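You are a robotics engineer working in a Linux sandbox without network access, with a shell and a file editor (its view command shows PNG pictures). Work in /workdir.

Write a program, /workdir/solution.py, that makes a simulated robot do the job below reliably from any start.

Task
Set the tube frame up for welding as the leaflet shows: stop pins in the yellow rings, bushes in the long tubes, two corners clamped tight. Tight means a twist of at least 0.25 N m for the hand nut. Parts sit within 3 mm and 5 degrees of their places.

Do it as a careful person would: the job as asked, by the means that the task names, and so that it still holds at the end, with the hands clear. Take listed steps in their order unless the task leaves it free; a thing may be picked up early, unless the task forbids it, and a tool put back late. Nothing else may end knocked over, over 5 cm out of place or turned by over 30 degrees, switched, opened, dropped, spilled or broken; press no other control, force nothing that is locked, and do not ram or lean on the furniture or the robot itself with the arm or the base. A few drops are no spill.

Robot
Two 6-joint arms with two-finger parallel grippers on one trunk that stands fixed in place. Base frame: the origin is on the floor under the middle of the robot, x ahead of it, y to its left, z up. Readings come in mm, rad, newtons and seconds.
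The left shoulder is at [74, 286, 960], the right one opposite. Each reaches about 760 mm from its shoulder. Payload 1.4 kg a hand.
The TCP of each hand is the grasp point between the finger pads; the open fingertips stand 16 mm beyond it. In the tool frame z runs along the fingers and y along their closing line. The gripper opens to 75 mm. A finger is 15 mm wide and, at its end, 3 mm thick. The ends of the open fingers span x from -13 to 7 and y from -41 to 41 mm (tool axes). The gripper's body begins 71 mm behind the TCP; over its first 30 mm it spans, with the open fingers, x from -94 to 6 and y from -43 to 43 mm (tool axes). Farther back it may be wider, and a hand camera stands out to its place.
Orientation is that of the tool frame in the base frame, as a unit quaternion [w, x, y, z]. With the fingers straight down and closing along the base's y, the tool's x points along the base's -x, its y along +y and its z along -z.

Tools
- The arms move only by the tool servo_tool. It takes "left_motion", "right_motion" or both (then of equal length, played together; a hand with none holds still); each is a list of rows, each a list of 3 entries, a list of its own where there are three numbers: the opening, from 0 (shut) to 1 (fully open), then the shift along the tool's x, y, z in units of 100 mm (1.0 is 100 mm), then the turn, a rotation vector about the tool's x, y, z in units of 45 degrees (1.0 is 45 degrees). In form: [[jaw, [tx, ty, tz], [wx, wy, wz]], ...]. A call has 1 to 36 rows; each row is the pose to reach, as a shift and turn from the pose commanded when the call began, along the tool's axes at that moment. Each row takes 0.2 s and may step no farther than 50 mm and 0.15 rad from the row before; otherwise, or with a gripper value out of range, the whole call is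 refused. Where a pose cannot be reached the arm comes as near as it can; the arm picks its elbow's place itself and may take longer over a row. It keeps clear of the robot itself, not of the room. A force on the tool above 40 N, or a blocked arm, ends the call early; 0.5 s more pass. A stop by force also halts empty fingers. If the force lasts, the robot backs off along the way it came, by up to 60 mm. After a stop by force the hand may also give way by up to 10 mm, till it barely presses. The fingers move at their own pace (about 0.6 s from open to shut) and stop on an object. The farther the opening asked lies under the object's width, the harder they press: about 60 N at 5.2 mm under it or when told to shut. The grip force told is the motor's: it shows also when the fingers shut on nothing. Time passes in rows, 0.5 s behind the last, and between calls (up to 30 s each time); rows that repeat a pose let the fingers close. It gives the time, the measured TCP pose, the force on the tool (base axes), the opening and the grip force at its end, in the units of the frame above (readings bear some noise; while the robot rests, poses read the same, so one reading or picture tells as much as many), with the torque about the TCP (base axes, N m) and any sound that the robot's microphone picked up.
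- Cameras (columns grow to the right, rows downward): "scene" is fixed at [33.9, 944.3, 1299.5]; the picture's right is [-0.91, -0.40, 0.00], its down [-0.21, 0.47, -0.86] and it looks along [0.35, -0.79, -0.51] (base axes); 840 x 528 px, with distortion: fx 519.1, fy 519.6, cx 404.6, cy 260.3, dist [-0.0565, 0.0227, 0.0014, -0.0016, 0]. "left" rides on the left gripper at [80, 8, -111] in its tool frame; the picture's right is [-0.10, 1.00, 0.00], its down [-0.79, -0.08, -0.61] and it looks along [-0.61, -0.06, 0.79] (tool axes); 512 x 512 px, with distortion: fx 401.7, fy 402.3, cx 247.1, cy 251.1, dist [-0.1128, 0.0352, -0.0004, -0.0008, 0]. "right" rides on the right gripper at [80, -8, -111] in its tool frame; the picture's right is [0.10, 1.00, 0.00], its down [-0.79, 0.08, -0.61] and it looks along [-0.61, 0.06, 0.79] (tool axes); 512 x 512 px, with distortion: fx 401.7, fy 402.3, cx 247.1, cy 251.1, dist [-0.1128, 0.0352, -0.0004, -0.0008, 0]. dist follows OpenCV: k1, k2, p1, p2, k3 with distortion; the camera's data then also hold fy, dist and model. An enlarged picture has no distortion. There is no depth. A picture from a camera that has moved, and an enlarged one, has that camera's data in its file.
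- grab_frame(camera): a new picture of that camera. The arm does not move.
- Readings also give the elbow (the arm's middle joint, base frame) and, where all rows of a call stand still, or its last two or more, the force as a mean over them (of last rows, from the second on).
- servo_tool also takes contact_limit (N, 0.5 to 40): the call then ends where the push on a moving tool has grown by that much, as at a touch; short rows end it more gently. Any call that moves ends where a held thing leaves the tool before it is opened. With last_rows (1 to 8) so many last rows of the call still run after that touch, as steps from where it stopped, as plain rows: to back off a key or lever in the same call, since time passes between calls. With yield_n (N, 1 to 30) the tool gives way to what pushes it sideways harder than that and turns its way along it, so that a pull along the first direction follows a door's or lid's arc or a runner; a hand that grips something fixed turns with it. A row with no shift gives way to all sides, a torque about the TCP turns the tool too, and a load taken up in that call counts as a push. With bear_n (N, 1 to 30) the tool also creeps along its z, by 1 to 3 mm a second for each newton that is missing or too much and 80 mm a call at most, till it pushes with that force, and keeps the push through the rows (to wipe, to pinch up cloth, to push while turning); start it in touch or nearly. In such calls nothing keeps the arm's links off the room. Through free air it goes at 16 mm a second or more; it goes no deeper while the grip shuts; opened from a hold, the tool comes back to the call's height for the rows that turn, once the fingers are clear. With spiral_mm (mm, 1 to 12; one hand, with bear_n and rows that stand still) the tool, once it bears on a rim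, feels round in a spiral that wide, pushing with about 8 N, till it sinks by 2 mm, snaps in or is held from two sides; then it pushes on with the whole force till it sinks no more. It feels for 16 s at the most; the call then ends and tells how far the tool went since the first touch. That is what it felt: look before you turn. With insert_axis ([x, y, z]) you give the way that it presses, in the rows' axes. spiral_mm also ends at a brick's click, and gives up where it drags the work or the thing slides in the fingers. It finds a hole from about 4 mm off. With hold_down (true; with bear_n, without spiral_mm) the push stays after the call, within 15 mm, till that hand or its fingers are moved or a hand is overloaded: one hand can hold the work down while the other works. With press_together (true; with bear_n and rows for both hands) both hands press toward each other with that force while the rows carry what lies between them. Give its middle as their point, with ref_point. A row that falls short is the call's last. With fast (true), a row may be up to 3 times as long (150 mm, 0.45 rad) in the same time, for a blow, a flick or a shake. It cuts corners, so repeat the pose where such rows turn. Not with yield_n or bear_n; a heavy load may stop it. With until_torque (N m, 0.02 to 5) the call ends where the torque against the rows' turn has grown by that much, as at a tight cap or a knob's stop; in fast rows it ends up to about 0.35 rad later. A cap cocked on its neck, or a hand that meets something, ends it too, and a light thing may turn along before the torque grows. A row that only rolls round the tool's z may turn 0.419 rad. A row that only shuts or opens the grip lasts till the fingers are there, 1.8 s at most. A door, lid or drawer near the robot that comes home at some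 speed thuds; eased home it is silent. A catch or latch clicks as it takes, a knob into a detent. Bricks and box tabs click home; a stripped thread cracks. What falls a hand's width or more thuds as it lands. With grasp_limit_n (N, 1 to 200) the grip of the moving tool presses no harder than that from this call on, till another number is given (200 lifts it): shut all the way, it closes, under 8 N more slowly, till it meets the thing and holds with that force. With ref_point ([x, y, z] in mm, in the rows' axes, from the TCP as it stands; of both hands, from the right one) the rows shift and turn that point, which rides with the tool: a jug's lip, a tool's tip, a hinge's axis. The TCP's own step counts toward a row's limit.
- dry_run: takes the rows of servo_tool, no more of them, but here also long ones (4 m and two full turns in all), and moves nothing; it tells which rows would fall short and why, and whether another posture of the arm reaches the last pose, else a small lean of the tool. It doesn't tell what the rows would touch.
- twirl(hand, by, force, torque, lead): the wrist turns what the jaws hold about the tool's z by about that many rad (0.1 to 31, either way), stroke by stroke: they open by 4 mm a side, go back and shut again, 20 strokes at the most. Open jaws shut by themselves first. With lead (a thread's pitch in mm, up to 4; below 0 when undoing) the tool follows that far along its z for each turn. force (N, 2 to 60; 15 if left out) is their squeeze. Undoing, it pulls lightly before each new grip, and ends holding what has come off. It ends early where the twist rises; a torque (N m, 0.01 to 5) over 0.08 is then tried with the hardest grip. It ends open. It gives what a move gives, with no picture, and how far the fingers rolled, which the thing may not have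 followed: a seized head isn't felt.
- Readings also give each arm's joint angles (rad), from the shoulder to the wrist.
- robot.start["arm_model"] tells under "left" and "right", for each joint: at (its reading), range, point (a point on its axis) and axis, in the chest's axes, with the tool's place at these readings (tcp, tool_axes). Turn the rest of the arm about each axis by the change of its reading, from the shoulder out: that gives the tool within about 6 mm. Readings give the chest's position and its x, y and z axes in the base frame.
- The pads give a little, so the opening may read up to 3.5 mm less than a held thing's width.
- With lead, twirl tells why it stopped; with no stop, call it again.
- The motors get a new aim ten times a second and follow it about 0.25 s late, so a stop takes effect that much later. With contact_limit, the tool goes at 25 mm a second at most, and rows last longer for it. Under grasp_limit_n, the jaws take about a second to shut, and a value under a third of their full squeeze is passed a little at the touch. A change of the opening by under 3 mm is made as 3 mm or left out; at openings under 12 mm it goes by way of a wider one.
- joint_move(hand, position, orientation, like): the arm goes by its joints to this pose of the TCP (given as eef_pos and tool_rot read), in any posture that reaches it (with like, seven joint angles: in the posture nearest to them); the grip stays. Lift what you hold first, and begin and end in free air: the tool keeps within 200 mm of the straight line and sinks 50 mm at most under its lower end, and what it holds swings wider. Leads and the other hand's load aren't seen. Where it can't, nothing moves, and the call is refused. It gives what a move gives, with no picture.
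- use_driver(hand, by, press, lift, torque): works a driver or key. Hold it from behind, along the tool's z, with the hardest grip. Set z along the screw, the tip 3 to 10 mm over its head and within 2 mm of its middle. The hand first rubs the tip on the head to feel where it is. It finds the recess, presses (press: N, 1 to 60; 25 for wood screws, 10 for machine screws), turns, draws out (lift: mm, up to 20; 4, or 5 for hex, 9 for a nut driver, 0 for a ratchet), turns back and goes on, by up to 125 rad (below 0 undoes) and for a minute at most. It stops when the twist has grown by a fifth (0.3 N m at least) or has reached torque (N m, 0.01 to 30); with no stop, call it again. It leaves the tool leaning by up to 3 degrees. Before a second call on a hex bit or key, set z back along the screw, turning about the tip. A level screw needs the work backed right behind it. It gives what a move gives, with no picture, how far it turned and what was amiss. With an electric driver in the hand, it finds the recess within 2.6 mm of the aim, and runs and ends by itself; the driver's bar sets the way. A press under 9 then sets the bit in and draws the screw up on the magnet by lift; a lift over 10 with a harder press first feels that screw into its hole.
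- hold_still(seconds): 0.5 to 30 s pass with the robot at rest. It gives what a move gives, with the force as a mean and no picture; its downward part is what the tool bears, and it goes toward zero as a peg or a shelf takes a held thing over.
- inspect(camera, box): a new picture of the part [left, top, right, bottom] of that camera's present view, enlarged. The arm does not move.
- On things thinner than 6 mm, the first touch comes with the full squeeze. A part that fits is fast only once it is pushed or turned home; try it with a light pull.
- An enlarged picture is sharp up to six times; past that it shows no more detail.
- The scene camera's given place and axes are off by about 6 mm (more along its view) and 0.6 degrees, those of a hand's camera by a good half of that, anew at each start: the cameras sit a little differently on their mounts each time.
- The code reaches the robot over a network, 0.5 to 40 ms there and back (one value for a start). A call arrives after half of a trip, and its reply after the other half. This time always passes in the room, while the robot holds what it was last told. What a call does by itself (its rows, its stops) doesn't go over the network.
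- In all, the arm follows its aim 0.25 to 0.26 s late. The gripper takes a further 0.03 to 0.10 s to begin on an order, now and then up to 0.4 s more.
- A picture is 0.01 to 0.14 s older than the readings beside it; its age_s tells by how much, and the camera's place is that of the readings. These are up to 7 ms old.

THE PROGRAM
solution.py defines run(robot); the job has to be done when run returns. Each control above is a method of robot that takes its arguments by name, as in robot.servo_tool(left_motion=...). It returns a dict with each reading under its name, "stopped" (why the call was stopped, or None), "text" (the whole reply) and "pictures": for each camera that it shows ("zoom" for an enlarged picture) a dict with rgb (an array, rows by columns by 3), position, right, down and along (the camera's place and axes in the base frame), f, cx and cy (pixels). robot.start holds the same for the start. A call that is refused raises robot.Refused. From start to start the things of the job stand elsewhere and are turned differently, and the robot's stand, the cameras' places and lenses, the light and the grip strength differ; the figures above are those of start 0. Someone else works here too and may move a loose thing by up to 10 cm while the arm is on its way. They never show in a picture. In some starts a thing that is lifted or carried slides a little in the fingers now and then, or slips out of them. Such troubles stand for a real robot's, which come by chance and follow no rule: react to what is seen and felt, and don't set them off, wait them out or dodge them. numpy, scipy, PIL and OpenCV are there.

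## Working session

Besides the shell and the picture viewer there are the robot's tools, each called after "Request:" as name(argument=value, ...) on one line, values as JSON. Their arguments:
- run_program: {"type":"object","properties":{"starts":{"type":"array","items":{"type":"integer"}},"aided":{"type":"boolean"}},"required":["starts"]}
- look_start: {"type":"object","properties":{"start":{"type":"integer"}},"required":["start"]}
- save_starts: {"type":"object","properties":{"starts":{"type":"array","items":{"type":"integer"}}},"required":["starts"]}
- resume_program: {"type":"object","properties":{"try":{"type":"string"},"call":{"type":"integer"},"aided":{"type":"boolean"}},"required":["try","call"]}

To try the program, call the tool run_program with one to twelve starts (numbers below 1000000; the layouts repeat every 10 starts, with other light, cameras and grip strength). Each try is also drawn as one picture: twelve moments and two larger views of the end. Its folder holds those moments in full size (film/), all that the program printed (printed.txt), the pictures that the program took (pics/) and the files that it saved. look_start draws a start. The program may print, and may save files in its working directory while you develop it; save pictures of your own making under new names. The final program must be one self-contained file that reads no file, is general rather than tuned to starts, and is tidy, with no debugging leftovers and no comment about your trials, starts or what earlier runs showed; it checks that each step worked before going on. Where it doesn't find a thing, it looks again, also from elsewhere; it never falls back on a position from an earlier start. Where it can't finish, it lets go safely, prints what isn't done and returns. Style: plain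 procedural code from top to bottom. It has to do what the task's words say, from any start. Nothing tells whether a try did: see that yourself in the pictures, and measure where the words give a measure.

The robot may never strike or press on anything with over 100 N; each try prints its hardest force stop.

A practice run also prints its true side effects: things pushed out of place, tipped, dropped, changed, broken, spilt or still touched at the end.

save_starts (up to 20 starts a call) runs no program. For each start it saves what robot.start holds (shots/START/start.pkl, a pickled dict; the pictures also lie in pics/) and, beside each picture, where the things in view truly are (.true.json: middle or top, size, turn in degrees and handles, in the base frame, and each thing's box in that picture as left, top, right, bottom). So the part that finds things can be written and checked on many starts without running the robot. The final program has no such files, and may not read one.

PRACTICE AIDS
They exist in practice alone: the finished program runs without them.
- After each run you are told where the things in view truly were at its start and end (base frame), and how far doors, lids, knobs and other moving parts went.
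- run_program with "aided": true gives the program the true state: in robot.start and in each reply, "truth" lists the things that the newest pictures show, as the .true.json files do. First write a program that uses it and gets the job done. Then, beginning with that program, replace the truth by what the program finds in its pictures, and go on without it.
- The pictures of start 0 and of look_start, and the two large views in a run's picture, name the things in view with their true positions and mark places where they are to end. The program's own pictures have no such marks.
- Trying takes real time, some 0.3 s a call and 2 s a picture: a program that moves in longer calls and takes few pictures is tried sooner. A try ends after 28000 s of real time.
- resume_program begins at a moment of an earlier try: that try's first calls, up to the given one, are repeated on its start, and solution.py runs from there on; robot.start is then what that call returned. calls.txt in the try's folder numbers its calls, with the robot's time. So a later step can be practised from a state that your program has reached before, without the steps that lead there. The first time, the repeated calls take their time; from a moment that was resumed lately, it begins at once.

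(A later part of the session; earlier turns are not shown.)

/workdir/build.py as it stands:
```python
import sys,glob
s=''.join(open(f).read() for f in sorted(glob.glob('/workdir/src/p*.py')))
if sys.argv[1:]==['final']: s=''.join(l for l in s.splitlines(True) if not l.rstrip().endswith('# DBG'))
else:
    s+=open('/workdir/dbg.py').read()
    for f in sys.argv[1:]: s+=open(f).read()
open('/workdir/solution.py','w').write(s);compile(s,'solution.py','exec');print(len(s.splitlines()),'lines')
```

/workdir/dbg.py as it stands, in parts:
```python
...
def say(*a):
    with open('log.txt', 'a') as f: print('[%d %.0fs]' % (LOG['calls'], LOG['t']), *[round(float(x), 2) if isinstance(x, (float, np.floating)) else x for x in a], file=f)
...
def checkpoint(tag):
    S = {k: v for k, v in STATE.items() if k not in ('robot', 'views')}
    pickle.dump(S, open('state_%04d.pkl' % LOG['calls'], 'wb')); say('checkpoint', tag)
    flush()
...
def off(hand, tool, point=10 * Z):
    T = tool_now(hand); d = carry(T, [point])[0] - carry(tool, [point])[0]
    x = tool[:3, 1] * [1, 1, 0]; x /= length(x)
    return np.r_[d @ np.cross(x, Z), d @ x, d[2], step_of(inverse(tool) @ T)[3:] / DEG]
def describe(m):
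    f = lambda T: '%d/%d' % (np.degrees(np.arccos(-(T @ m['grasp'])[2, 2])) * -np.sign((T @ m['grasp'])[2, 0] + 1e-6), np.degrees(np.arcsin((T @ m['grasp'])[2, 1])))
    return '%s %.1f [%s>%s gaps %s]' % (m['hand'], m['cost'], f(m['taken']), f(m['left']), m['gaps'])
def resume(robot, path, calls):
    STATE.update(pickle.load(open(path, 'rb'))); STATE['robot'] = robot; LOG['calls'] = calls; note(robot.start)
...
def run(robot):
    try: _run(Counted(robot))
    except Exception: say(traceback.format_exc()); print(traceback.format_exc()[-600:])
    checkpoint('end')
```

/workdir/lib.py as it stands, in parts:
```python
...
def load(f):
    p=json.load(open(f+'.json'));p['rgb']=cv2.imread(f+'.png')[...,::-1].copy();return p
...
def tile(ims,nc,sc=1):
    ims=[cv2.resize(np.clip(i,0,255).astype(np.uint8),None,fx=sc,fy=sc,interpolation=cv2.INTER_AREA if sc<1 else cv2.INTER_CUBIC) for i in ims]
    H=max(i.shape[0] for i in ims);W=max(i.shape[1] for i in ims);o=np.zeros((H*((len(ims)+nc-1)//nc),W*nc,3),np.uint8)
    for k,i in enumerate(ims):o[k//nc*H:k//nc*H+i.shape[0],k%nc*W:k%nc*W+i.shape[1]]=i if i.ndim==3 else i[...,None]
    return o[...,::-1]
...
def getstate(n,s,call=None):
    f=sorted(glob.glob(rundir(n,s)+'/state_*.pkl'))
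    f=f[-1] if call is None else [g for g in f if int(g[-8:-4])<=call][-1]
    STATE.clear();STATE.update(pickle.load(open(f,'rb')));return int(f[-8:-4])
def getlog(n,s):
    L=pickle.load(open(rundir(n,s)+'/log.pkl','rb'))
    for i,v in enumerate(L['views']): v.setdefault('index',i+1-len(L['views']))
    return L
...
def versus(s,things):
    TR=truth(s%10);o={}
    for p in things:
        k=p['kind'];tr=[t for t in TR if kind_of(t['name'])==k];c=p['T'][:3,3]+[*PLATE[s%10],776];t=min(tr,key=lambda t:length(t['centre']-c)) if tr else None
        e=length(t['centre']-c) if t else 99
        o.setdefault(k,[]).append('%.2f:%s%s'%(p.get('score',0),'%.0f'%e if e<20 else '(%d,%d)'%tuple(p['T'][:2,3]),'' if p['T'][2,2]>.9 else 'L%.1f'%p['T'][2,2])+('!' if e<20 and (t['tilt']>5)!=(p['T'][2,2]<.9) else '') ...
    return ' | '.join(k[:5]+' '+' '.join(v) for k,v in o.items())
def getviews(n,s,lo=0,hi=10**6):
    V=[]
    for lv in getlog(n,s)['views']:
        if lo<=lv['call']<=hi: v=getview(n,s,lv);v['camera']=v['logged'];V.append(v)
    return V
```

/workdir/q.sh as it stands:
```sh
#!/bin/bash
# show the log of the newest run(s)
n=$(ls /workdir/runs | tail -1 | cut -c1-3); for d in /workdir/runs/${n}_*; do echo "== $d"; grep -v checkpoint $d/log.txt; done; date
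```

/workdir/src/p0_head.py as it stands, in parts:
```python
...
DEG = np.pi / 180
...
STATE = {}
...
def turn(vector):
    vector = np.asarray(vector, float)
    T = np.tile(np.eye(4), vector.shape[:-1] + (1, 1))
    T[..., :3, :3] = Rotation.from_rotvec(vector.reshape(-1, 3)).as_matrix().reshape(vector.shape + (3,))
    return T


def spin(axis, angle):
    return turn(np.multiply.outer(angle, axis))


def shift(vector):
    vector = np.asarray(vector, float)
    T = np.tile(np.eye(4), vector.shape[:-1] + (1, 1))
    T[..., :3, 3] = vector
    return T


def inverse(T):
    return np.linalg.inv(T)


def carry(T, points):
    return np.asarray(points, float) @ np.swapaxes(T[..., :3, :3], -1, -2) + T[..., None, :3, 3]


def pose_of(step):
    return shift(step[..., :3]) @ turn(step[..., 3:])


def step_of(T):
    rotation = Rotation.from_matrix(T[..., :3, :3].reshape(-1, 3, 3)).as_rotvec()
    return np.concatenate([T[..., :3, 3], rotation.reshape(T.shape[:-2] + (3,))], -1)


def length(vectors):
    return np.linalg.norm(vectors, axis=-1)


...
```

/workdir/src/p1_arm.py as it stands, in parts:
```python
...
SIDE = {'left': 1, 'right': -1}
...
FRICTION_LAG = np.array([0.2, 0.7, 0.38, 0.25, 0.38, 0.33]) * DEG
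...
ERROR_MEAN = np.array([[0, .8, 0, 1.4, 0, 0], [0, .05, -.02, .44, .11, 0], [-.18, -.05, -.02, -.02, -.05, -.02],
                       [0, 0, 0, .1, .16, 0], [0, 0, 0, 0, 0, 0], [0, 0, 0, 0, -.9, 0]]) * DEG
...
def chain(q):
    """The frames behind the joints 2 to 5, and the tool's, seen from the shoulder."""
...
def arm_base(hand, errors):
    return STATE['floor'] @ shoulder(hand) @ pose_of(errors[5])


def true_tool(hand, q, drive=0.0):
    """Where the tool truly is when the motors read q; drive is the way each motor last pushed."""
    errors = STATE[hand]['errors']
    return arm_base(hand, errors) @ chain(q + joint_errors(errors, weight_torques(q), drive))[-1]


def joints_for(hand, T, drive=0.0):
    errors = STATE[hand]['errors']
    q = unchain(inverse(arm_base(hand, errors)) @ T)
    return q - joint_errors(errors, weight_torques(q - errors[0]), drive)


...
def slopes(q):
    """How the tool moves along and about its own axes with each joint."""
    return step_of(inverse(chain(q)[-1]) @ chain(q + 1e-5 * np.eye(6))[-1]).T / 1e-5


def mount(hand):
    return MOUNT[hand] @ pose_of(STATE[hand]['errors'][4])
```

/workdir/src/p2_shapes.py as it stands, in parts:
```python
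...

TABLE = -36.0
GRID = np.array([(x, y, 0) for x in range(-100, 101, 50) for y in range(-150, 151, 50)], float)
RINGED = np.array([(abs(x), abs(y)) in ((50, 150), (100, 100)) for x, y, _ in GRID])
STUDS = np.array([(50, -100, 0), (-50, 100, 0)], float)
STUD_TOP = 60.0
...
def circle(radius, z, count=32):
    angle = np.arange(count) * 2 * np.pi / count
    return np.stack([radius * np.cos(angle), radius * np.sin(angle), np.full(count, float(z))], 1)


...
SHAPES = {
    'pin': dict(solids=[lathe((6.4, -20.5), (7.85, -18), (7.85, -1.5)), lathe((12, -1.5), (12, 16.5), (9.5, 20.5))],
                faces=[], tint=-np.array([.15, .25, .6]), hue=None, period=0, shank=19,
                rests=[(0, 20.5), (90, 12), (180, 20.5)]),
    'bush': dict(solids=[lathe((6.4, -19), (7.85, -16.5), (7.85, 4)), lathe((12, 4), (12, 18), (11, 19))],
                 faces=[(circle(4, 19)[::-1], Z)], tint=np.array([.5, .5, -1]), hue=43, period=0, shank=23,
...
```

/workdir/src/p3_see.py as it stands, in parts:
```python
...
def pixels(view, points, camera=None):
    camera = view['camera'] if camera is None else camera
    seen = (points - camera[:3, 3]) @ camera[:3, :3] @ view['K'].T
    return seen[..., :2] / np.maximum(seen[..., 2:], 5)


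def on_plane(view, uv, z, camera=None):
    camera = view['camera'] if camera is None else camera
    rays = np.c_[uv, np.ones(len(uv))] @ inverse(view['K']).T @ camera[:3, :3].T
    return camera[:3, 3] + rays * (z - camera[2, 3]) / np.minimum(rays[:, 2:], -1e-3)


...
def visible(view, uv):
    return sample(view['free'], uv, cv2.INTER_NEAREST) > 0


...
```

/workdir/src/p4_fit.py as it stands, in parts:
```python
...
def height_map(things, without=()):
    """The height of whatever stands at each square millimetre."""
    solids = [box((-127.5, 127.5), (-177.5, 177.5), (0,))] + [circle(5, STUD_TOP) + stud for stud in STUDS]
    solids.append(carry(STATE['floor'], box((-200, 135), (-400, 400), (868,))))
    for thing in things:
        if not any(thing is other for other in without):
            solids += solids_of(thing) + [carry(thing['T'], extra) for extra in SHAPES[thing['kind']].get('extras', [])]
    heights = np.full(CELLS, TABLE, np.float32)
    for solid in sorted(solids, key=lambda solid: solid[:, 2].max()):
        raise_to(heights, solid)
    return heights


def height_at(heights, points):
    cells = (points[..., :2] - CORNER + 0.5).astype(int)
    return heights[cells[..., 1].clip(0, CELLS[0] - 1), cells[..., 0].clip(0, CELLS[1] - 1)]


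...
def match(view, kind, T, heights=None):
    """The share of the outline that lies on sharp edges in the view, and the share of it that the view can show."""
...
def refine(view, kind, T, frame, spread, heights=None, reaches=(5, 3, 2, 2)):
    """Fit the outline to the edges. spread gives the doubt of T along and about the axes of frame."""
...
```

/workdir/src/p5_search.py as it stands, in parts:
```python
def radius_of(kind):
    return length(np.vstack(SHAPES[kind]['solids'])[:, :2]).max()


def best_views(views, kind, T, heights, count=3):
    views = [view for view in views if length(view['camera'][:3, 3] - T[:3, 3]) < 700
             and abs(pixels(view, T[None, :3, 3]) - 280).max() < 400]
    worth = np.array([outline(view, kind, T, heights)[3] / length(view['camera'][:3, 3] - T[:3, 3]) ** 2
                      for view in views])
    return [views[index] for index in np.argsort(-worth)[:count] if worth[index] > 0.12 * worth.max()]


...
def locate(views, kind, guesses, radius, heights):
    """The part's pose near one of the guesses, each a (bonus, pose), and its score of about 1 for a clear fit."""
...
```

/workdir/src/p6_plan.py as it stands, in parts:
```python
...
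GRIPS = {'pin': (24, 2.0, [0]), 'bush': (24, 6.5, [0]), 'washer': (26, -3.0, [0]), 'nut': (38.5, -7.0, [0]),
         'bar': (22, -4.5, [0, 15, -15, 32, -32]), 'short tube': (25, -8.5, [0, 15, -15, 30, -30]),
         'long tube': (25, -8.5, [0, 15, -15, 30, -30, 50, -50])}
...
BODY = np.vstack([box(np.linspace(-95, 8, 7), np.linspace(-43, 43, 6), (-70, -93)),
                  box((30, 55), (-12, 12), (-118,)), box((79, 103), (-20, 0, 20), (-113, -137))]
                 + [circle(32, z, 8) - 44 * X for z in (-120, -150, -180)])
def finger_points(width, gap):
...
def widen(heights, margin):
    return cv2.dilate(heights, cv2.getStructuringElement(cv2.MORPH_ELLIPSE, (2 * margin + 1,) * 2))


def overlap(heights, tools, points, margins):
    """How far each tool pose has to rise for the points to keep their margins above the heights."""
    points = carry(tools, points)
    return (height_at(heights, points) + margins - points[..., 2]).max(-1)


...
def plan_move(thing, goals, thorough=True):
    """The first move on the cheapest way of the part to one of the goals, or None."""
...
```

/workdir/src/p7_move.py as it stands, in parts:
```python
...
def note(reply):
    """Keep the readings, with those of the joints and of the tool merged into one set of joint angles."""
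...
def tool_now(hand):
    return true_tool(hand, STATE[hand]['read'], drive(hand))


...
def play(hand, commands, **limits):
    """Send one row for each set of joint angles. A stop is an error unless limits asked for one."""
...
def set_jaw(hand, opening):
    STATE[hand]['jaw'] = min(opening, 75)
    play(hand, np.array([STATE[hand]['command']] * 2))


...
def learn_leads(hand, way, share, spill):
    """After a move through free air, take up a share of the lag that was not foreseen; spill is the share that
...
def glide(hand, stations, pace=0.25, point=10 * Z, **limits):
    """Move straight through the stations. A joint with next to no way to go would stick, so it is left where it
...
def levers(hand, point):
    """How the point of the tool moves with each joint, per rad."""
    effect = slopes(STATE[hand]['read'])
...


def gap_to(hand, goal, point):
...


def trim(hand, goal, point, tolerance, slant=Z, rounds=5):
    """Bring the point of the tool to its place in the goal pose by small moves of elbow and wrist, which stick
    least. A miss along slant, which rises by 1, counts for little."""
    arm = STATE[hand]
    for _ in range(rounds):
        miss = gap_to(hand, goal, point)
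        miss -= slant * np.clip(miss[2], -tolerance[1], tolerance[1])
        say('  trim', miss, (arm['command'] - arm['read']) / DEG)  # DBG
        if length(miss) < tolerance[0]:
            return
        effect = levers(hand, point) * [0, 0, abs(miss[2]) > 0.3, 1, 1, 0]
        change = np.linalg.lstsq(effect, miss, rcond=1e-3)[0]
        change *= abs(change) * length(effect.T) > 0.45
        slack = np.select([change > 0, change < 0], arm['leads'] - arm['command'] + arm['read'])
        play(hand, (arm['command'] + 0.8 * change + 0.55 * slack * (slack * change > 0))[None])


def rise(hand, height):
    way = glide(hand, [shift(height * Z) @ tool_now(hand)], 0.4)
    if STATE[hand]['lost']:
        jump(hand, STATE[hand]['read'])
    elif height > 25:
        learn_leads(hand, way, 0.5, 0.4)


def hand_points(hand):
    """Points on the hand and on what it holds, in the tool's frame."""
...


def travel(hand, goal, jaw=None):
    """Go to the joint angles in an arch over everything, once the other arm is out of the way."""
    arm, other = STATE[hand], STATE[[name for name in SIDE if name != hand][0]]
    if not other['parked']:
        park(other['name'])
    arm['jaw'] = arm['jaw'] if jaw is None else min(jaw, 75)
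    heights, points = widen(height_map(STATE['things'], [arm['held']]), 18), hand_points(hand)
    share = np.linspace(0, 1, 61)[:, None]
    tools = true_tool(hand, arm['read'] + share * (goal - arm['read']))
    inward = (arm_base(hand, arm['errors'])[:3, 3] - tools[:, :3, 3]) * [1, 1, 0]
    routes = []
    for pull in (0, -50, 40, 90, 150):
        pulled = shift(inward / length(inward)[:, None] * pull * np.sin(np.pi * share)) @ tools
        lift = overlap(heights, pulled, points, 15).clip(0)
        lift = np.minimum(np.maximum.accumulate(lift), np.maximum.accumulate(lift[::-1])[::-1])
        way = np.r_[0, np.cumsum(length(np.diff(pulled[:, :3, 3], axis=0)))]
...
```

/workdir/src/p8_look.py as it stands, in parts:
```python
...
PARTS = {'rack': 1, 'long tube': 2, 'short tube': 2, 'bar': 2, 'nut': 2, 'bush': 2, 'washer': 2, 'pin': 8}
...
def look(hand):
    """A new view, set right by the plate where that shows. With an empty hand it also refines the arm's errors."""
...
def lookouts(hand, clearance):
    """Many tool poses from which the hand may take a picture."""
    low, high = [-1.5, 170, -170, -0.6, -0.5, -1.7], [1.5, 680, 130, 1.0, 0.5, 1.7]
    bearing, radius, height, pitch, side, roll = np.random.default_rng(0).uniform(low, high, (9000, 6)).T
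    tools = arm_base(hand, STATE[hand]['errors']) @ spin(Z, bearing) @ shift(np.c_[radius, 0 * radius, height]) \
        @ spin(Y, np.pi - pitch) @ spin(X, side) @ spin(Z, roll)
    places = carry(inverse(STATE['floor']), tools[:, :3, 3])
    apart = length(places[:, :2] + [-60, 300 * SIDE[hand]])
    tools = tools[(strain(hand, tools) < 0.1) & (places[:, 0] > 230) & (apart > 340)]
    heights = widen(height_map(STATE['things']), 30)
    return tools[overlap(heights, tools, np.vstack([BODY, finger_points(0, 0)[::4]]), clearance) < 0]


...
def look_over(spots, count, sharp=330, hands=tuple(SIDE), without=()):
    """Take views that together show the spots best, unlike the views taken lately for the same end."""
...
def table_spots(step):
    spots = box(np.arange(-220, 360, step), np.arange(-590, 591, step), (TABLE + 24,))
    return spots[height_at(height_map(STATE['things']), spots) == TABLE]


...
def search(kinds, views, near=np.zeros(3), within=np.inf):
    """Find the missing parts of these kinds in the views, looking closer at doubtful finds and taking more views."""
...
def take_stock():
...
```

```bash
cd /workdir; cat > t30.py <<'E'
from lib import *
for n,s in ((9,1),(9,0)):
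    getstate(n,s); V=getviews(n,s)
    for th in STATE['things']:
        k=th['kind']
        if k in('leaflet',): continue
        H=height_map(STATE['things'],[th]); A=[];b=[];nv=0
        for v in best_views(V,k,th['T'],H,8):
            T=refine(v,k,th['T'],shift(th['T'][:3,3]),[2,2,.01,1e-4,1e-4,.02],H)
            sc,sh=match(v,k,T,H)
            if sc<.7 or sh<.6: continue
            p=T[:3,3]+(12 if 'tube' in k else 0)*Z; d=p-v['camera'][:3,3]; d/=length(d); P=np.eye(3)-np.outer(d,d); A.append(P); b.append(P@p); nv+=1
        if nv>2:
            p=np.linalg.solve(sum(A),sum(b)); print(s,k,nv,th['T'][:3,3],p-(12 if 'tube' in k else 0)*Z,'cond %.2f'%np.linalg.eigvalsh(sum(A))[0])
E
python3 t30.py; python3 - <<'E'
import json
d=json.load(open('/workdir/shots/1/pics/000_scene.true.json'))
print(d.keys())
for t in d['things']: print(t['name'],t['centre'],t.get('size'),t.get('tilt'))
E
```

```text
1 rack 4 [  95.25 -339.78  -19.49] [  94.59 -339.53  -18.44] cond 0.73
1 long tube 6 [ 33.87 290.98 -23.24] [ 34.28 290.93 -21.49] cond 0.87
1 long tube 6 [  0.18 218.6  -22.62] [  0.67 219.62 -22.36] cond 0.90
1 short tube 6 [120.92 368.72 -23.16] [119.86 367.89 -21.27] cond 1.06
1 short tube 6 [ 60.96 514.1  -22.86] [ 60.93 513.24 -22.47] cond 1.73
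1 bar 5 [  54.59 -554.11  -29.12] [  54.35 -551.78  -25.79] cond 0.85
1 bar 4 [  -7.21 -372.81  -29.02] [  -6.99 -370.85  -25.7 ] cond 0.85
1 nut 4 [-154.1  -268.68  -20.16] [-153.69 -268.71  -17.59] cond 1.13
1 nut 8 [-148.92 -195.92  -20.69] [-148.86 -197.14  -17.35] cond 1.82
1 bush 6 [ 217.19 -367.77  -17.31] [ 216.47 -365.5   -14.76] cond 1.21
1 bush 5 [ -78.83 -196.54  -16.98] [ -79.59 -197.3   -14.54] cond 1.20
1 washer 5 [ -41.5  -518.49  -31.52] [ -43.74 -517.77  -28.56] cond 0.85
1 pin 6 [ 167.29 -494.06  -15.8 ] [ 164.78 -493.45  -13.04] cond 0.94
1 pin 6 [162.41  68.81 -15.58] [161.15  67.95 -13.62] cond 1.24
1 pin 6 [-134.44 -405.52  -15.63] [-133.87 -404.54  -12.88] cond 1.46
1 pin 5 [ -68.48 -340.7   -15.52] [ -69.87 -341.7   -12.93] cond 1.61
1 pin 6 [  12.86 -461.47  -15.35] [  13.   -460.43  -12.9 ] cond 1.42
0 rack 3 [  95.39 -339.84  -20.18] [  95.38 -339.89  -18.94] cond 0.49
0 long tube 6 [107.94 256.06 -22.95] [107.25 256.37 -21.91] cond 1.60
0 short tube 6 [ 96.32 345.23 -23.08] [ 95.32 345.25 -22.22] cond 1.30
0 short tube 3 [-102.48  466.3   -23.  ] [-102.27  467.35  -23.51] cond 0.25
0 bar 6 [ -84.27 -282.54  -28.52] [ -85.98 -281.6   -27.07] cond 0.69
0 bar 8 [  10.62 -258.93  -29.23] [  10.35 -258.48  -27.42] cond 1.67
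0 nut 4 [-156.13 -402.77  -21.35] [-157.23 -400.7   -18.26] cond 0.97
0 nut 7 [-177.81 -265.06  -21.15] [-177.44 -263.13  -18.15] cond 1.67
0 bush 4 [ 145.85 -555.26  -17.06] [ 144.94 -555.35  -15.41] cond 0.46
0 bush 4 [ 163.48 -435.46  -25.36] [ 161.85 -435.29  -23.48] cond 0.73
0 washer 7 [  28.07 -408.79  -31.71] [  28.19 -408.54  -30.54] cond 1.73
0 washer 7 [ 262.28 -475.2   -31.23] [ 261.21 -475.71  -30.34] cond 0.47
0 pin 8 [ 221.35 -270.07  -15.55] [ 221.14 -270.52  -13.97] cond 0.95
0 pin 7 [ 208.26 -376.93  -15.64] [ 207.31 -376.88  -14.47] cond 0.67
0 pin 8 [ 188.91 -342.12  -24.37] [ 187.29 -342.08  -22.46] cond 1.84
0 pin 6 [ -82.09 -415.39  -15.41] [ -81.83 -415.69  -13.75] cond 1.05
0 pin 5 [  25.26 -475.49  -15.08] [  25.45 -474.86  -14.1 ] cond 1.12
0 pin 5 [  16.33 -348.77  -15.37] [  16.31 -348.82  -13.82] cond 1.03
0 pin 6 [-166.45 -206.45  -15.44] [-167.31 -206.89  -13.74] cond 2.58
0 pin 6 [  75.73 -498.68  -24.3 ] [  75.45 -497.75  -22.74] cond 1.02
dict_keys(['time_s', 'things'])
stop pin [541.0, -132.0, 760.0] [24.0, 24.0, 41.0] 0
stop pin [216.0, -325.0, 760.0] [24.0, 24.0, 41.0] 0
stop pin [246.0, -605.0, 760.0] [24.0, 24.0, 41.0] 0
stop pin [360.0, -516.0, 760.0] [24.0, 24.0, 41.0] 0
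stop pin [393.0, -661.0, 760.0] [24.0, 24.0, 41.0] 0
stop pin [545.0, -694.0, 760.0] [24.0, 24.0, 41.0] 0
stop pin [310.0, -542.0, 760.0] [24.0, 24.0, 41.0] 0
stop pin [397.0, -530.0, 752.0] [24.0, 24.0, 41.0] 90
long tube [414.0, 91.0, 752.0] [274.0, 25.0, 25.0] 0
long tube [380.0, 20.0, 752.0] [274.0, 25.0, 25.0] 0
short tube [440.0, 313.0, 752.0] [174.0, 25.0, 25.0] 0
short tube [500.0, 167.0, 752.0] [174.0, 25.0, 25.0] 0
bronze bush [597.0, -565.0, 759.0] [24.0, 24.0, 38.0] 0
clamp bar [435.0, -753.0, 747.0] [100.0, 22.0, 14.0] 0
thick washer [337.0, -719.0, 744.0] [26.0, 26.0, 9.0] 0
bronze bush [301.0, -397.0, 759.0] [24.0, 24.0, 38.0] 0
```

View /workdir/runs/016_start1/film.png

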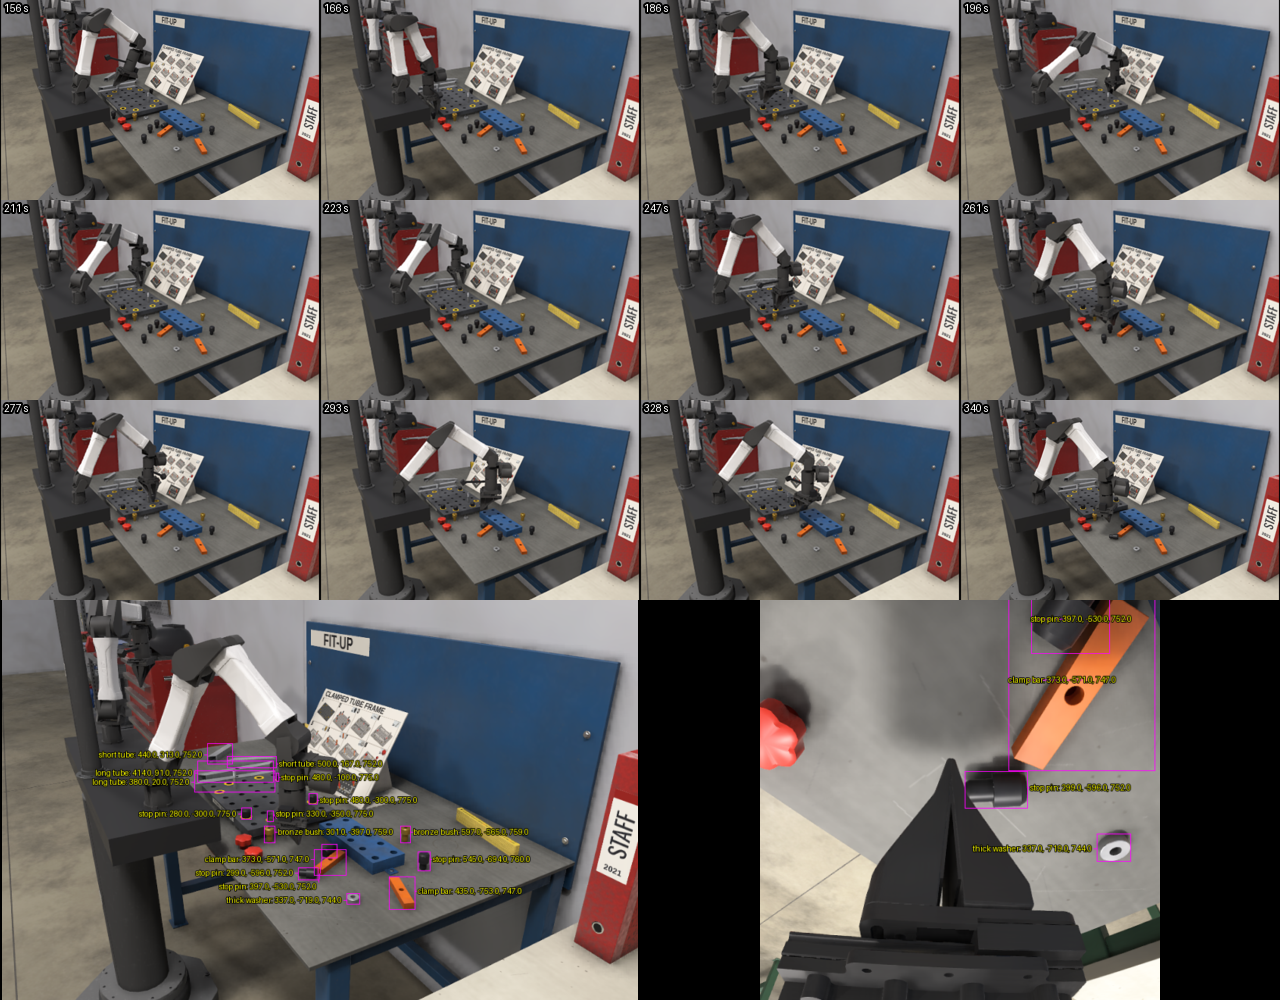

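```bash
cd /workdir; cat > t31.py <<'E'
from lib import *
V=getviews(16,1)
L=getlog(16,1)
ims=[]
for v in V:
    for st in STUDS:
        p=st+55*Z; c=pixels(v,p[None])[0]; d=length(p-v['camera'][:3,3])
        if abs(c-280).max()<220 and d<230 and visible(v,c[None])[0]:
            r=v['K'][0,0]*14/d; s=130/r; M=np.array([[s,0,130-s*c[0]],[0,s,130-s*c[1]]])
            im=np.clip(255*(np.maximum(cv2.warpAffine(v['rgb'],M,(260,260),flags=cv2.INTER_CUBIC),0)/255)**.7,0,255).astype(np.uint8)
            for a in pixels(v,st+circle(5,60,16)): cv2.circle(im,tuple(np.round(M@[*a,1]).astype(int).tolist()),1,(0,255,0),-1)
            ims.append(im)
print(len(ims)); cv2.imwrite('/tmp/m.png',tile(ims[:10],5))
E
python3 t31.py
```

```text
Traceback (most recent call last):
  File "/workdir/t31.py", line 2, in <module>
    V=getviews(16,1)
  File "/workdir/lib.py", line 70, in getviews
    if lo<=lv['call']<=hi: v=getview(n,s,lv);v['camera']=v['logged'];V.append(v)
                             ~~~~~~~^^^^^^^^
  File "/workdir/lib.py", line 59, in getview
    v=make_view(lv['hand'],load(f),lv['q'],lv['drive'],lv['width']);v['call']=lv['call'];v['model']=v['camera'];v['logged']=lv['camera'];return v
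  File "/workdir/src/p3_see.py", line 14, in make_view
    place_view(view)
    ~~~~~~~~~~^^^^^^
  File "/workdir/src/p3_see.py", line 20, in place_view
    view['camera'] = true_tool(hand, view['q'], view['drive']) @ mount(hand)
                     ~~~~~~~~~^^^^^^^^^^^^^^^^^^^^^^^^^^^^^^^^
  File "/workdir/src/p1_arm.py", line 72, in true_tool
    errors = STATE[hand]['errors']
             ~~~~~^^^^^^
KeyError: 'right'
```

```bash
cd /workdir; sed -i 's/^V=getviews(16,1)/getstate(16,1); V=getviews(16,1)/' t31.py; python3 t31.py
```

```text
4
```

View /tmp/m.png

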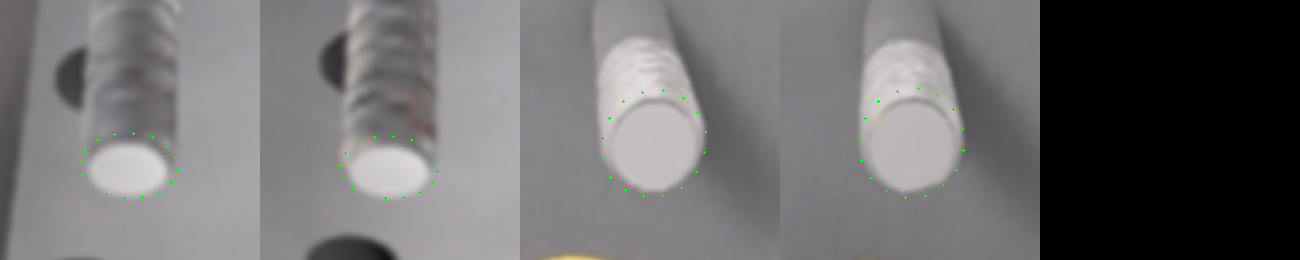

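```bash
cd /workdir; sed -i 's/^TABLE = -36.0/TABLE = -34.0/' src/p2_shapes.py
sed -i "s/box((-200, 135), (-400, 400), (868,))/box((-200, 172), (-400, 400), (842,))/" src/p4_fit.py
sed -i "s/^PLATE=.*/PLATE={0:(480,100),1:(380,-200),2:(530,50),3:(480,100),4:(530,50),5:(430,100),6:(480,100),7:(380,-200),8:(480,100),9:(530,50)}/; s/PLATE\[s%10\],776\]/PLATE[s%10],774]/" lib.py
cat > t32.py <<'E'
from lib import *
getstate(16,1); print(STATE['floor'][:3,3]); 
for h in SIDE: print(h, arm_base(h,STATE[h]['errors'])[:3,3], STATE[h]['errors'][5,:3])
# stiffness from contact cases
for n in (11,14,16):
  L=getlog(n,1)
  A=[[] for _ in range(6)]
  for m in L['moves']:
    if m['stopped']: continue
    q=m['read']; T=chain(q)[-1]; J=slopes(q); w=np.r_[T[:3,:3].T@m['force']/1000, T[:3,:3].T@m['torque']]
    tau=J.T@w; lag=m['commands'][-1]-q
    for j in range(6): A[j].append((lag[j],tau[j]))
  print(n,[ '%.0f r%.2f'%(np.polyfit(*np.array(a).T,1)[0],np.corrcoef(np.array(a).T)[0,1]) for a in A])
E
python3 t32.py
```

```text
[-377.51  215.75 -770.  ]
left [-310.66  500.73  184.6 ] [  6.84 -15.02  -5.4 ]
right [-322.43  -99.77  184.97] [ -4.92 -15.52  -5.03]
11 ['-0 r-0.04', '-7 r-0.28', '-3 r-0.30', '-7 r-0.60', '-2 r-0.26', '-0 r-0.08']
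14 ['17 r0.23', '-19 r-0.48', '-2 r-0.04', '-15 r-0.39', '-4 r-0.34', '-3 r-0.36']
16 ['-17 r-0.19', '-13 r-0.35', '-18 r-0.17', '-15 r-0.16', '-4 r-0.19', '-7 r-0.34']
```

```bash
cd /workdir; python3 - <<'E'
s=open('src/p7_move.py').read()
a=s.index('def trim(');b=s.index('def rise(')
s=s[:a]+'''def trim(hand, goal, point, tolerance, span=0, slant=Z):
    """Bring the point of the tool to its place in the goal pose by small moves of elbow and wrist, which stick least.
    tolerance is (across, along slant); a wrong turn about the vertical counts as it does at the distance span."""
    arm = STATE[hand]
    for _ in range(7):
        now, miss = tool_now(hand), gap_to(hand, goal, point)
        miss = np.r_[miss - slant * np.clip(miss[2], -tolerance[1], tolerance[1]), span * step_of(goal @ inverse(now))[5]]
        say('  trim', miss, (arm['command'] - arm['read']) / DEG)  # DBG
        if length(miss) < tolerance[0]:
            return True
        effect = np.vstack([levers(hand, point), span * now[2, :3] @ slopes(arm['read'])[3:]])
        effect *= [0, 0, abs(miss[2]) > 0.3, 1, 1, span > 0]
        change = np.linalg.solve(effect.T @ effect + 200 * np.eye(6), effect.T @ miss).clip(-2 * DEG, 2 * DEG)
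        change *= abs(change) * length(effect.T) > 0.4
        slack = np.select([change > 0, change < 0], arm['leads'] - arm['command'] + arm['read'])
        play(hand, (arm['command'] + 0.8 * change + 0.55 * slack * (slack * change > 0))[None])
    return False


def approach(hand, goal, point, tolerance, span=0):
    learn_leads(hand, glide(hand, [goal], 0.3, point), 0.4, 0.2)
    trim(hand, goal, point, tolerance, span)


'''+s[b:]
s=s.replace('''    heights, points = widen(height_map(STATE['things'], [arm['held']]), 18), hand_points(hand)
''','''    heights, points = widen(height_map(STATE['things'], [arm['held']]), 18).clip(TALLEST - 5), hand_points(hand)
''')
open('src/p7_move.py','w').write(s)
s=open('src/p2_shapes.py').read()
s=s.replace("TABLE = -34.0\n","TABLE = -34.0\nTALLEST = TABLE + 41\n")
open('src/p2_shapes.py','w').write(s)
s=open('src/p8_look.py').read()
s=s.replace("heights = widen(height_map(STATE['things']), 30)","heights = widen(height_map(STATE['things']), 30).clip(TALLEST - 10)")
s=s.replace('''    return spots[height_at(height_map(STATE['things']), spots) == TABLE]''','''    spots[:, 2] = height_at(height_map(STATE['things']), spots) + 24
    return spots[spots[:, 2] < 55]''')
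open('src/p8_look.py','w').write(s)
E
cat > src/p9_job.py <<'E'


# ---------------------------------------------------------------- taking and setting parts

PAD = 10 * Z


def hover(hand, tool, points, least):
    """Joint angles above the tool pose, clear of everything. The wrist stands a little off, so that it has to
    move on the way down and cannot stick beside its aim."""
    heights = widen(height_map(STATE['things'], [STATE[hand]['held']]), 18)
    q = joints_for(hand, shift(max(least, overlap(heights, tool, points, 16)) * Z) @ tool)
    return q + np.where(q >= joints_for(hand, tool), 1, -1) * [0, 0, 0, 0, 1.7 * DEG, 1.7 * DEG]


def as_arm_sees(view):
    """Takes poses found in the view into the frame in which the arm's model places the tool."""
    return true_tool(view['hand'], view['q'], view['drive']) @ mount(view['hand']) @ inverse(view['camera'])


def centred(kind, grip):
    """The part's pose in the tool's frame once the fingers have squared it between them."""
    across = Y * np.sign(grip[1, 1])
    if SHAPES[kind]['period'] == 0:
        across = grip[1, :3] * [1, 1, 0] / length(grip[1, :2])
    grip = turn(np.cross(grip[:3, :3] @ across, Y)) @ grip
    grip[1, 3] = 0
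    return grip


def span_of(kind):
    return 0.45 * radius_of(kind) if radius_of(kind) > 40 else 0


def forget(thing):
    STATE['things'] = [other for other in STATE['things'] if other is not thing]


def find_again(thing, near, within):
    """Look anew for a part that is not where it was thought to be."""
    forget(thing)
    spots = table_spots(within / 6)
    search([thing['kind']], look_over(spots[length(spots[:, :2] - near[:2]) < within], 3, 240), near, within)


def take(thing, move):
    """Look at the part once more and grasp it."""
    hand, kind, gap = move['hand'], thing['kind'], move['gaps'][0]
    arm, width, tool = STATE[hand], GRIPS[kind][0], move['taken'] @ move['grasp']
    travel(hand, hover(hand, tool, np.vstack([BODY, finger_points(width + 2 * gap, 0)]), 40), width + 2 * gap)
    view = look(hand)
    score, T = locate([view], kind, [(0, thing['T'])], 9, height_map(STATE['things'], [thing]))
    say('seen', kind, score, step_of(inverse(thing['T']) @ T)[3:] / DEG, T[:3, 3] - thing['T'][:3, 3])  # DBG
    if score < 0.3:
        raise RuntimeError(f'a {kind} is not where it was')
    taken = as_arm_sees(view) @ T @ inverse(thing['T']) @ move['taken']
    thing['T'], tool = T, taken @ move['grasp']
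    approach(hand, shift(27 * Z) @ tool, PAD, (gap / 3, 4), span_of(kind) / 2)
    glide(hand, [tool])
    if gap_to(hand, tool, PAD)[2] < -8:
        raise RuntimeError(f'the fingers did not get down beside a {kind}')
    trim(hand, tool, PAD, (1.6, 1), span_of(kind))
    set_jaw(hand, 0)
    say('closed', arm['width'], off(hand, tool))  # DBG
    if not -4.5 < arm['width'] - width < 2:
        set_jaw(hand, width + 2 * gap)
        raise RuntimeError(f'the fingers did not close on a {kind}')
    arm.update(held=thing, grip=centred(kind, inverse(tool_now(hand)) @ taken))
    rise(hand, 40)


def feel_grip(hand, view):
    """Correct the held part's pose in the hand by the view, as it may have slid or turned between the pads."""
    arm = STATE[hand]
    kind, tool = arm['held']['kind'], view['camera'] @ inverse(mount(hand))
    T, frame = tool @ arm['grip'], tool @ shift(PAD)
    before = T  # DBG
    spread = np.array([1.0, 0.6, 1.0, 0.005, 0.02, 0.005])
    fit = refine(view, kind, T, frame, spread, None, (8, 5, 3, 2, 2))
    if match(view, kind, fit)[0] < 0.6:
        fits = [refine(view, kind, frame @ pose_of(np.array([x, 0, z, 0, pitch, 0])) @ inverse(frame) @ T, frame,
                       spread * [2, 1, 2, 1, 3, 1], None, (8, 5, 3, 2))
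                for x, z, pitch in itertools.product((-9, -3, 3, 9), (-3, 3, 9), (-0.25, 0, 0.25))]
        fit = max([fit] + fits, key=lambda one: match(view, kind, one)[0] + 0.2 * (one is fit))
    say('grip', match(view, kind, before)[0], match(view, kind, fit), step_of(inverse(frame) @ fit @ inverse(before) @ frame) / [1, 1, 1, DEG, DEG, DEG])  # DBG
    arm['grip'] = inverse(tool) @ fit


def foot_of(kind):
    return -SHAPES[kind]['rests'][0][1] * Z


def depth_of(kind, place):
    """How far the part slides into or onto something until it rests at the place."""
    if 'shank' in SHAPES[kind] and place[2, 2] > 0.9:
        return SHAPES[kind]['shank']
    if length(place[:2, 3] - STUDS[:, :2]).min() < 5:
        return STUD_TOP - place[2, 3] - foot_of(kind)[2]
    return 0


def dip(hand, mouth, foot, span):
    """Aim the foot of the held part from just above the mouth pose and let it down by the shoulder alone."""
    arm = STATE[hand]
    learn_leads(hand, glide(hand, [shift(7 * Z) @ mouth], 0.3, foot), 0.4, 0.2)
    swing = levers(hand, foot)[:, 1]
    trim(hand, shift(5 * swing / swing[2]) @ mouth, foot, (0.7, 3), span, swing / swing[2])
    before = off(hand, mouth, foot)  # DBG
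    down = (gap_to(hand, mouth, foot)[2] - 8) / swing[2] + arm['leads'][0, 1] - arm['command'][1] + arm['read'][1]
    play(hand, arm['command'] + np.outer([0.3, 0.5, 0.7, 0.85, 1], down * np.eye(6)[1]))
    say('  dip', before[:3], off(hand, mouth, foot), (arm['command'] - arm['read']) / DEG)  # DBG


def insert(hand, left, tool, depth):
    """Slide the held part into its hole or onto its stud. After each miss a picture tells how to aim better."""
    arm, kind = STATE[hand], STATE[hand]['held']['kind']
    target = carry(left, [foot_of(kind)])[0] + depth * Z
    for _ in range(10):
        foot = carry(arm['grip'], [foot_of(kind)])[0]
        dip(hand, shift(depth * Z) @ tool, foot, span_of(kind) / 2)
        if kind == 'nut':
            return
        glide(hand, [shift(max(-12, gap_to(hand, tool, foot)[2]) * Z) @ tool_now(hand)], 0.25, foot)
        say('  pushed', off(hand, tool, foot), (arm['command'] - arm['read']) / DEG)  # DBG
        if gap_to(hand, tool, foot)[2] > 6 - depth:
            if gap_to(hand, tool, foot)[2] < -2.5:
                glide(hand, [shift((gap_to(hand, tool, foot)[2] - 2) * Z) @ tool_now(hand)], 0.25, foot)
                say('  seated', off(hand, tool, foot), (arm['command'] - arm['read']) / DEG)  # DBG
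            return
        view = look(hand)
        feel_grip(hand, view)
        seen = carry(view['camera'] @ inverse(mount(hand)) @ arm['grip'], [foot_of(kind)])
        miss = on_plane(view, pixels(view, seen), target[2])[0] - target
        say('  MISS', miss, seen[0] - target)  # DBG
        tool = shift(-0.6 * miss) @ tool
        rise(hand, 14)
    raise RuntimeError(f'a {kind} would not go in')


def lay(hand, move, tool):
    """Set the held part down. A long tube comes down inside the pins and slides out to them; a short one comes down
    over its pins and slides in between the mitres."""
    arm, kind = STATE[hand], STATE[hand]['held']['kind']
    ways = {'long tube': [(-3.5, 68), (-3.5, 30), (-3, 0), (2, -3)], 'short tube': [(3, 68), (3, 33), (3, 21), (-1, 14), (0, -4)]}
    way = ways[kind] if move['final'] else [(0, 12), (0, 8), (0, -3)]
    stations = [shift(out * move['place'][:3, 1] + up * Z) @ tool for out, up in way]
    foot = arm['grip'][:3, 3]
    approach(hand, stations[0], foot, (2.5, 4), span_of(kind))
    approach(hand, stations[1], foot, (1.2, 3), span_of(kind))
    glide(hand, stations[2:], 0.2, foot)
    say('  laid', off(hand, tool, foot), (arm['command'] - arm['read']) / DEG)  # DBG


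def put(move):
    """Bring the held part to its place and let it go."""
    hand = move['hand']
    arm = STATE[hand]
    thing, kind = arm['held'], arm['held']['kind']
    depth = depth_of(kind, move['place'])
    travel(hand, hover(hand, move['left'] @ inverse(arm['grip']), hand_points(hand), depth + 25))
    view = look(hand)
    feel_grip(hand, view)
    tool = as_arm_sees(view) @ move['left'] @ inverse(arm['grip'])
    if depth or kind == 'nut' and move['final']:
        insert(hand, move['left'], tool, depth)
    else:
        lay(hand, move, tool)
    if kind == 'nut': checkpoint('nut'); raise SystemExit  # DBG
    thing['T'], arm['held'] = move['place'], None
    set_jaw(hand, GRIPS[kind][0] + 2 * move['gaps'][1])
    rise(hand, 45)
    view = look(hand)
    score, T = locate([view], kind, [(0, thing['T'])], 9, height_map(STATE['things'], [thing]))
    say('PUT', kind, score, step_of(inverse(thing['T']) @ T)[3:] / DEG, T[:3, 3] - thing['T'][:3, 3])  # DBG
    if score > 0.5 and not depth:
        thing['T'] = T
    thing['placed'] = move['final']


def goals_of(kind):
    if kind == 'pin':
        return [shift(hole + 1.5 * Z) for hole in GRID[RINGED]]
    if kind == 'long tube':
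        return [spin(Z, angle) @ shift([0, 75, 12.5]) for angle in (np.pi / 2, -np.pi / 2)]
    if kind == 'short tube':
        return [spin(Z, angle) @ shift([0, 125, 12.5]) for angle in (0, np.pi)]
    if kind == 'bush':
        return [shift(tube['T'][:3, 3] * [1, 1, 0] + 21 * Z) for tube in STATE['things'] if tube['kind'] == 'long tube']
    return [shift(stud + {'bar': 32, 'washer': 43.5, 'nut': 75}[kind] * Z) @ spin(Z, np.pi / 4) for stud in STUDS]


def recover(thing, hand):
    """Get the hand clear after a mishap and find the part again."""
    arm = STATE[hand]
    near = tool_now(hand)[:3, 3] if arm['held'] else thing['T'][:3, 3]
    if arm['held']:
        set_jaw(hand, 0)
        if arm['width'] > 10:
            raise SystemExit
    arm['held'] = None
    rise(hand, 50)
    find_again(thing, near, 150)


def set_all(kind):
    for _ in range(4 * PARTS[kind]):
        things = [thing for thing in STATE['things'] if thing['kind'] == kind]
        goals = [goal for goal in goals_of(kind)
                 if not any(thing['placed'] and length((thing['T'] - goal)[:2, 3]) < 20 for thing in things)]
        if not goals:
            return
        checkpoint(kind)  # DBG
        loose = [thing for thing in things if not thing['placed']]
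        if not loose:
            search([kind], look_over(table_spots(36), 12))
            continue
        for thorough in (False, True):
            moves = [(move, thing) for thing in loose for move in [plan_move(thing, goals, thorough)] if move]
            if moves and min(move['cost'] for move, _ in moves) < 3.5:
                break
        move, thing = min(moves, key=lambda pair: pair[0]['cost'])
        say('MOVE', kind, thing['T'][:2, 3], move['place'][:2, 3], describe(move))  # DBG
        try:
            take(thing, move)
            put(move)
        except RuntimeError as mishap:
            say('MISHAP', mishap)  # DBG
            recover(thing, move['hand'])


def assemble():
    for kind in ('pin', 'long tube', 'short tube', 'bush', 'bar', 'washer', 'nut'):
        set_all(kind)


def run(robot):
    STATE.clear()
    STATE.update(robot=robot, floor=shift([0, 0, -770]), things=[], eyes=[np.zeros(3)])
    for hand in SIDE:
        STATE[hand] = dict(name=hand, errors=ERROR_MEAN.copy(), sightings=[], jaw=75, held=None, parked=True,
                           leads=np.outer([1, -1], FRICTION_LAG))
    note(robot.start)
    take_stock()
    assemble()
E
sed -i 's/except Exception: say/except BaseException: say/' dbg.py
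cat > r.py <<'E'
def _run(robot):
    resume(robot, '/workdir/runs/016_start1/state_0196.pkl', 196)
    for t in STATE['things']:
        if not t['placed'] and t['kind'] != 'leaflet': t['T'] = shift(1.5 * Z) @ t['T']
    recover(STATE['right']['held'], 'right')
    assemble()
E
python3 build.py r.py; tail -3 runs/016_start1/calls.txt; head -3 runs/016_start1/calls.txt; ls runs/016_start1
```

```text
1515 lines
194 336.4 s servo_tool
195 338.1 s servo_tool
196 340.0 s servo_tool
1 1.4 s joint_move
2 2.5 s joint_move
3 6.1 s servo_tool
calls.txt
film
film.png
log.pkl
log.txt
pics
printed.txt
solution.py
state_0083.pkl
state_0103.pkl
state_0128.pkl
state_0146.pkl
state_0165.pkl
state_0188.pkl
state_0196.pkl
```

Request:
resume_program(try="016_start1", call=196)

```text
start 1: the program ran to its end; ended at 430 s after 42 calls; force stops 0; side effects: none; picture: runs/017_start1/film.png
truly, at the start (base frame, mm): stop pin middle [541.0, -132.0, 760.0], turned -175.0 degrees; stop pin middle [216.0, -325.0, 760.0], turned -23.0 degrees; stop pin middle [246.0, -605.0, 760.0], turned -60.0 degrees; stop pin middle [360.0, -516.0, 760.0], turned 117.0 degrees; stop pin middle [393.0, -661.0, 760.0], turned -72.0 degrees; stop pin middle [545.0, -694.0, 760.0], turned -104.0 degrees; stop pin middle [310.0, -542.0, 760.0], turned -137.0 degrees; stop pin middle [397.0, -530.0, 752.0], turned 111.0 degrees; long tube middle [414.0, 91.0, 752.0], turned 180.0 degrees; long tube middle [380.0, 20.0, 752.0], turned -5.0 degrees; short tube middle [440.0, 313.0, 752.0], turned -137.0 degrees; short tube middle [500.0, 167.0, 752.0], turned -21.0 degrees; bronze bush middle [597.0, -565.0, 759.0], turned -21.0 degrees; clamp bar middle [435.0, -753.0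, 747.0], turned -110.0 degrees; thick washer middle [337.0, -719.0, 744.0], turned -161.0 degrees; bronze bush middle [301.0, -397.0, 759.0], turned -28.0 degrees
truly, at the end (base frame, mm): stop pin middle [480.0, -119.0, 794.0], turned -92.0 degrees; stop pin middle [280.0, -300.0, 775.0], turned -113.0 degrees; stop pin middle [246.0, -605.0, 760.0], turned -60.0 degrees; stop pin middle [335.0, -514.0, 752.0], turned 94.0 degrees; stop pin middle [393.0, -661.0, 760.0], turned -72.0 degrees; stop pin middle [280.0, -100.0, 775.0], turned 27.0 degrees; stop pin middle [315.0, -558.0, 752.0], turned -157.0 degrees; stop pin middle [397.0, -530.0, 752.0], turned 111.0 degrees; long tube middle [414.0, 91.0, 752.0], turned 180.0 degrees; long tube middle [380.0, 20.0, 752.0], turned -5.0 degrees; short tube middle [440.0, 313.0, 752.0], turned -137.0 degrees; short tube middle [500.0, 167.0, 752.0], turned -21.0 degrees; bronze bush middle [597.0, -565.0, 759.0], turned -21.0 degrees; clamp bar middle [435.0, -753.0, 747.0], turned -110.0 degrees; thick washer middle [337.0, -719.0, 744.0], turned -161.0 degrees; bronze bush middle [301.0, -397.0, 759.0], turned -28.0 degrees
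Traceback (most recent call last):
  File "solution.py", line 1507, in run
    try: _run(Counted(robot))
         ~~~~^^^^^^^^^^^^^^^^
  File "solution.py", line 1515, in _run
    assemble()
    ~~~~~~~~^^
  File "solution.py", line 1455, in assemble
    set_all(kind)
    ~~~~~~~^^^^^^
  File "solution.py", line 1443, in set_all
    move, thing = min(moves, key=lambda pair: pair[0]['cost'])
                  ~~~^^^^^^^^^^^^^^^^^^^^^^^^^^^^^^^^^^^^^^^^^
ValueError: min() iterable argument is empty
```

```bash
cd /workdir; ./q.sh | grep -v -e trim -e sight | tr -s ' ' | cut -c1-150
```

```text
== /workdir/runs/017_start1
[220 396s] MOVE pin [ 167.24 -494.06] [-100. 100.] right 2.2 [38/0>38/0 gaps [8, 8]]
[222 404s] seen pin 0.94 [-0. 0. 0.] [-3.71 -2.66 -0.03]
[226 410s] closed 22.9 [-0.94 1.04 -2.1 0.83 0.48 -0.63]
[230 420s] grip 0.51 (0.7891703679092138, np.float64(0.5932203389830508)) [-0.7 0.25 -0.57 -0.1 -0.79 0.08]
[234 425s] dip [ 2.06 -3.24 6.06] [ 0.68 -0.39 -5.09 -0.79 -0.2 0.57] [0.14 0.56 0.05 0.42 0.29 0.26]
[235 426s] pushed [ 0.29 -0.35 2.2 -1.03 -0.01 0.73] [ 0.16 0.18 0.49 -1.14 0.28 0.31]
[238 430s] PUT pin 0.68 [0. 0. 0.] [-0.46 1.26 -1.04]
[238 430s] Traceback (most recent call last):
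 File "solution.py", line 1507, in run
 try: _run(Counted(robot))
 ~~~~^^^^^^^^^^^^^^^^
 File "solution.py", line 1515, in _run
 assemble()
 ~~~~~~~~^^
 File "solution.py", line 1455, in assemble
 set_all(kind)
 ~~~~~~~^^^^^^
 File "solution.py", line 1443, in set_all
 move, thing = min(moves, key=lambda pair: pair[0]['cost'])
 ~~~^^^^^^^^^^^^^^^^^^^^^^^^^^^^^^^^^^^^^^^^^
ValueError: min() iterable argument is empty

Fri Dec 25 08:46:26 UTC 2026
```

```bash
cd /workdir; for k in 83 84 85 86 100 103 104 150 195 196 197; do echo "$(sed -n ${k}p runs/016_start1/calls.txt) | $(sed -n ${k}p runs/017_start1/calls.txt)"; done; ls runs/017_start1/pics | head -5;  ls runs/017_start1/pics | wc -l; cat runs/017_start1/printed.txt | head
```

```text
83 156.1 s grab_frame | 83 156.1 s grab_frame
84 162.0 s servo_tool | 84 162.0 s servo_tool
85 162.0 s grab_frame | 85 162.0 s grab_frame
86 163.8 s servo_tool | 86 163.8 s servo_tool
100 183.1 s servo_tool | 100 183.1 s servo_tool
103 186.0 s grab_frame | 103 186.0 s grab_frame
104 191.4 s servo_tool | 104 191.4 s servo_tool
150 261.0 s servo_tool | 150 261.3 s servo_tool
195 338.1 s servo_tool | 195 338.9 s servo_tool
196 340.0 s servo_tool | 196 343.4 s servo_tool
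 | 197 344.4 s servo_tool
238_right.json
238_right.png
240_right.json
240_right.png
243_right.json
24
Traceback (most recent call last):
  File "solution.py", line 1507, in run
    try: _run(Counted(robot))
         ~~~~^^^^^^^^^^^^^^^^
  File "solution.py", line 1515, in _run
    assemble()
    ~~~~~~~~^^
  File "solution.py", line 1455, in assemble
    set_all(kind)
    ~~~~~~~^^^^^^
```

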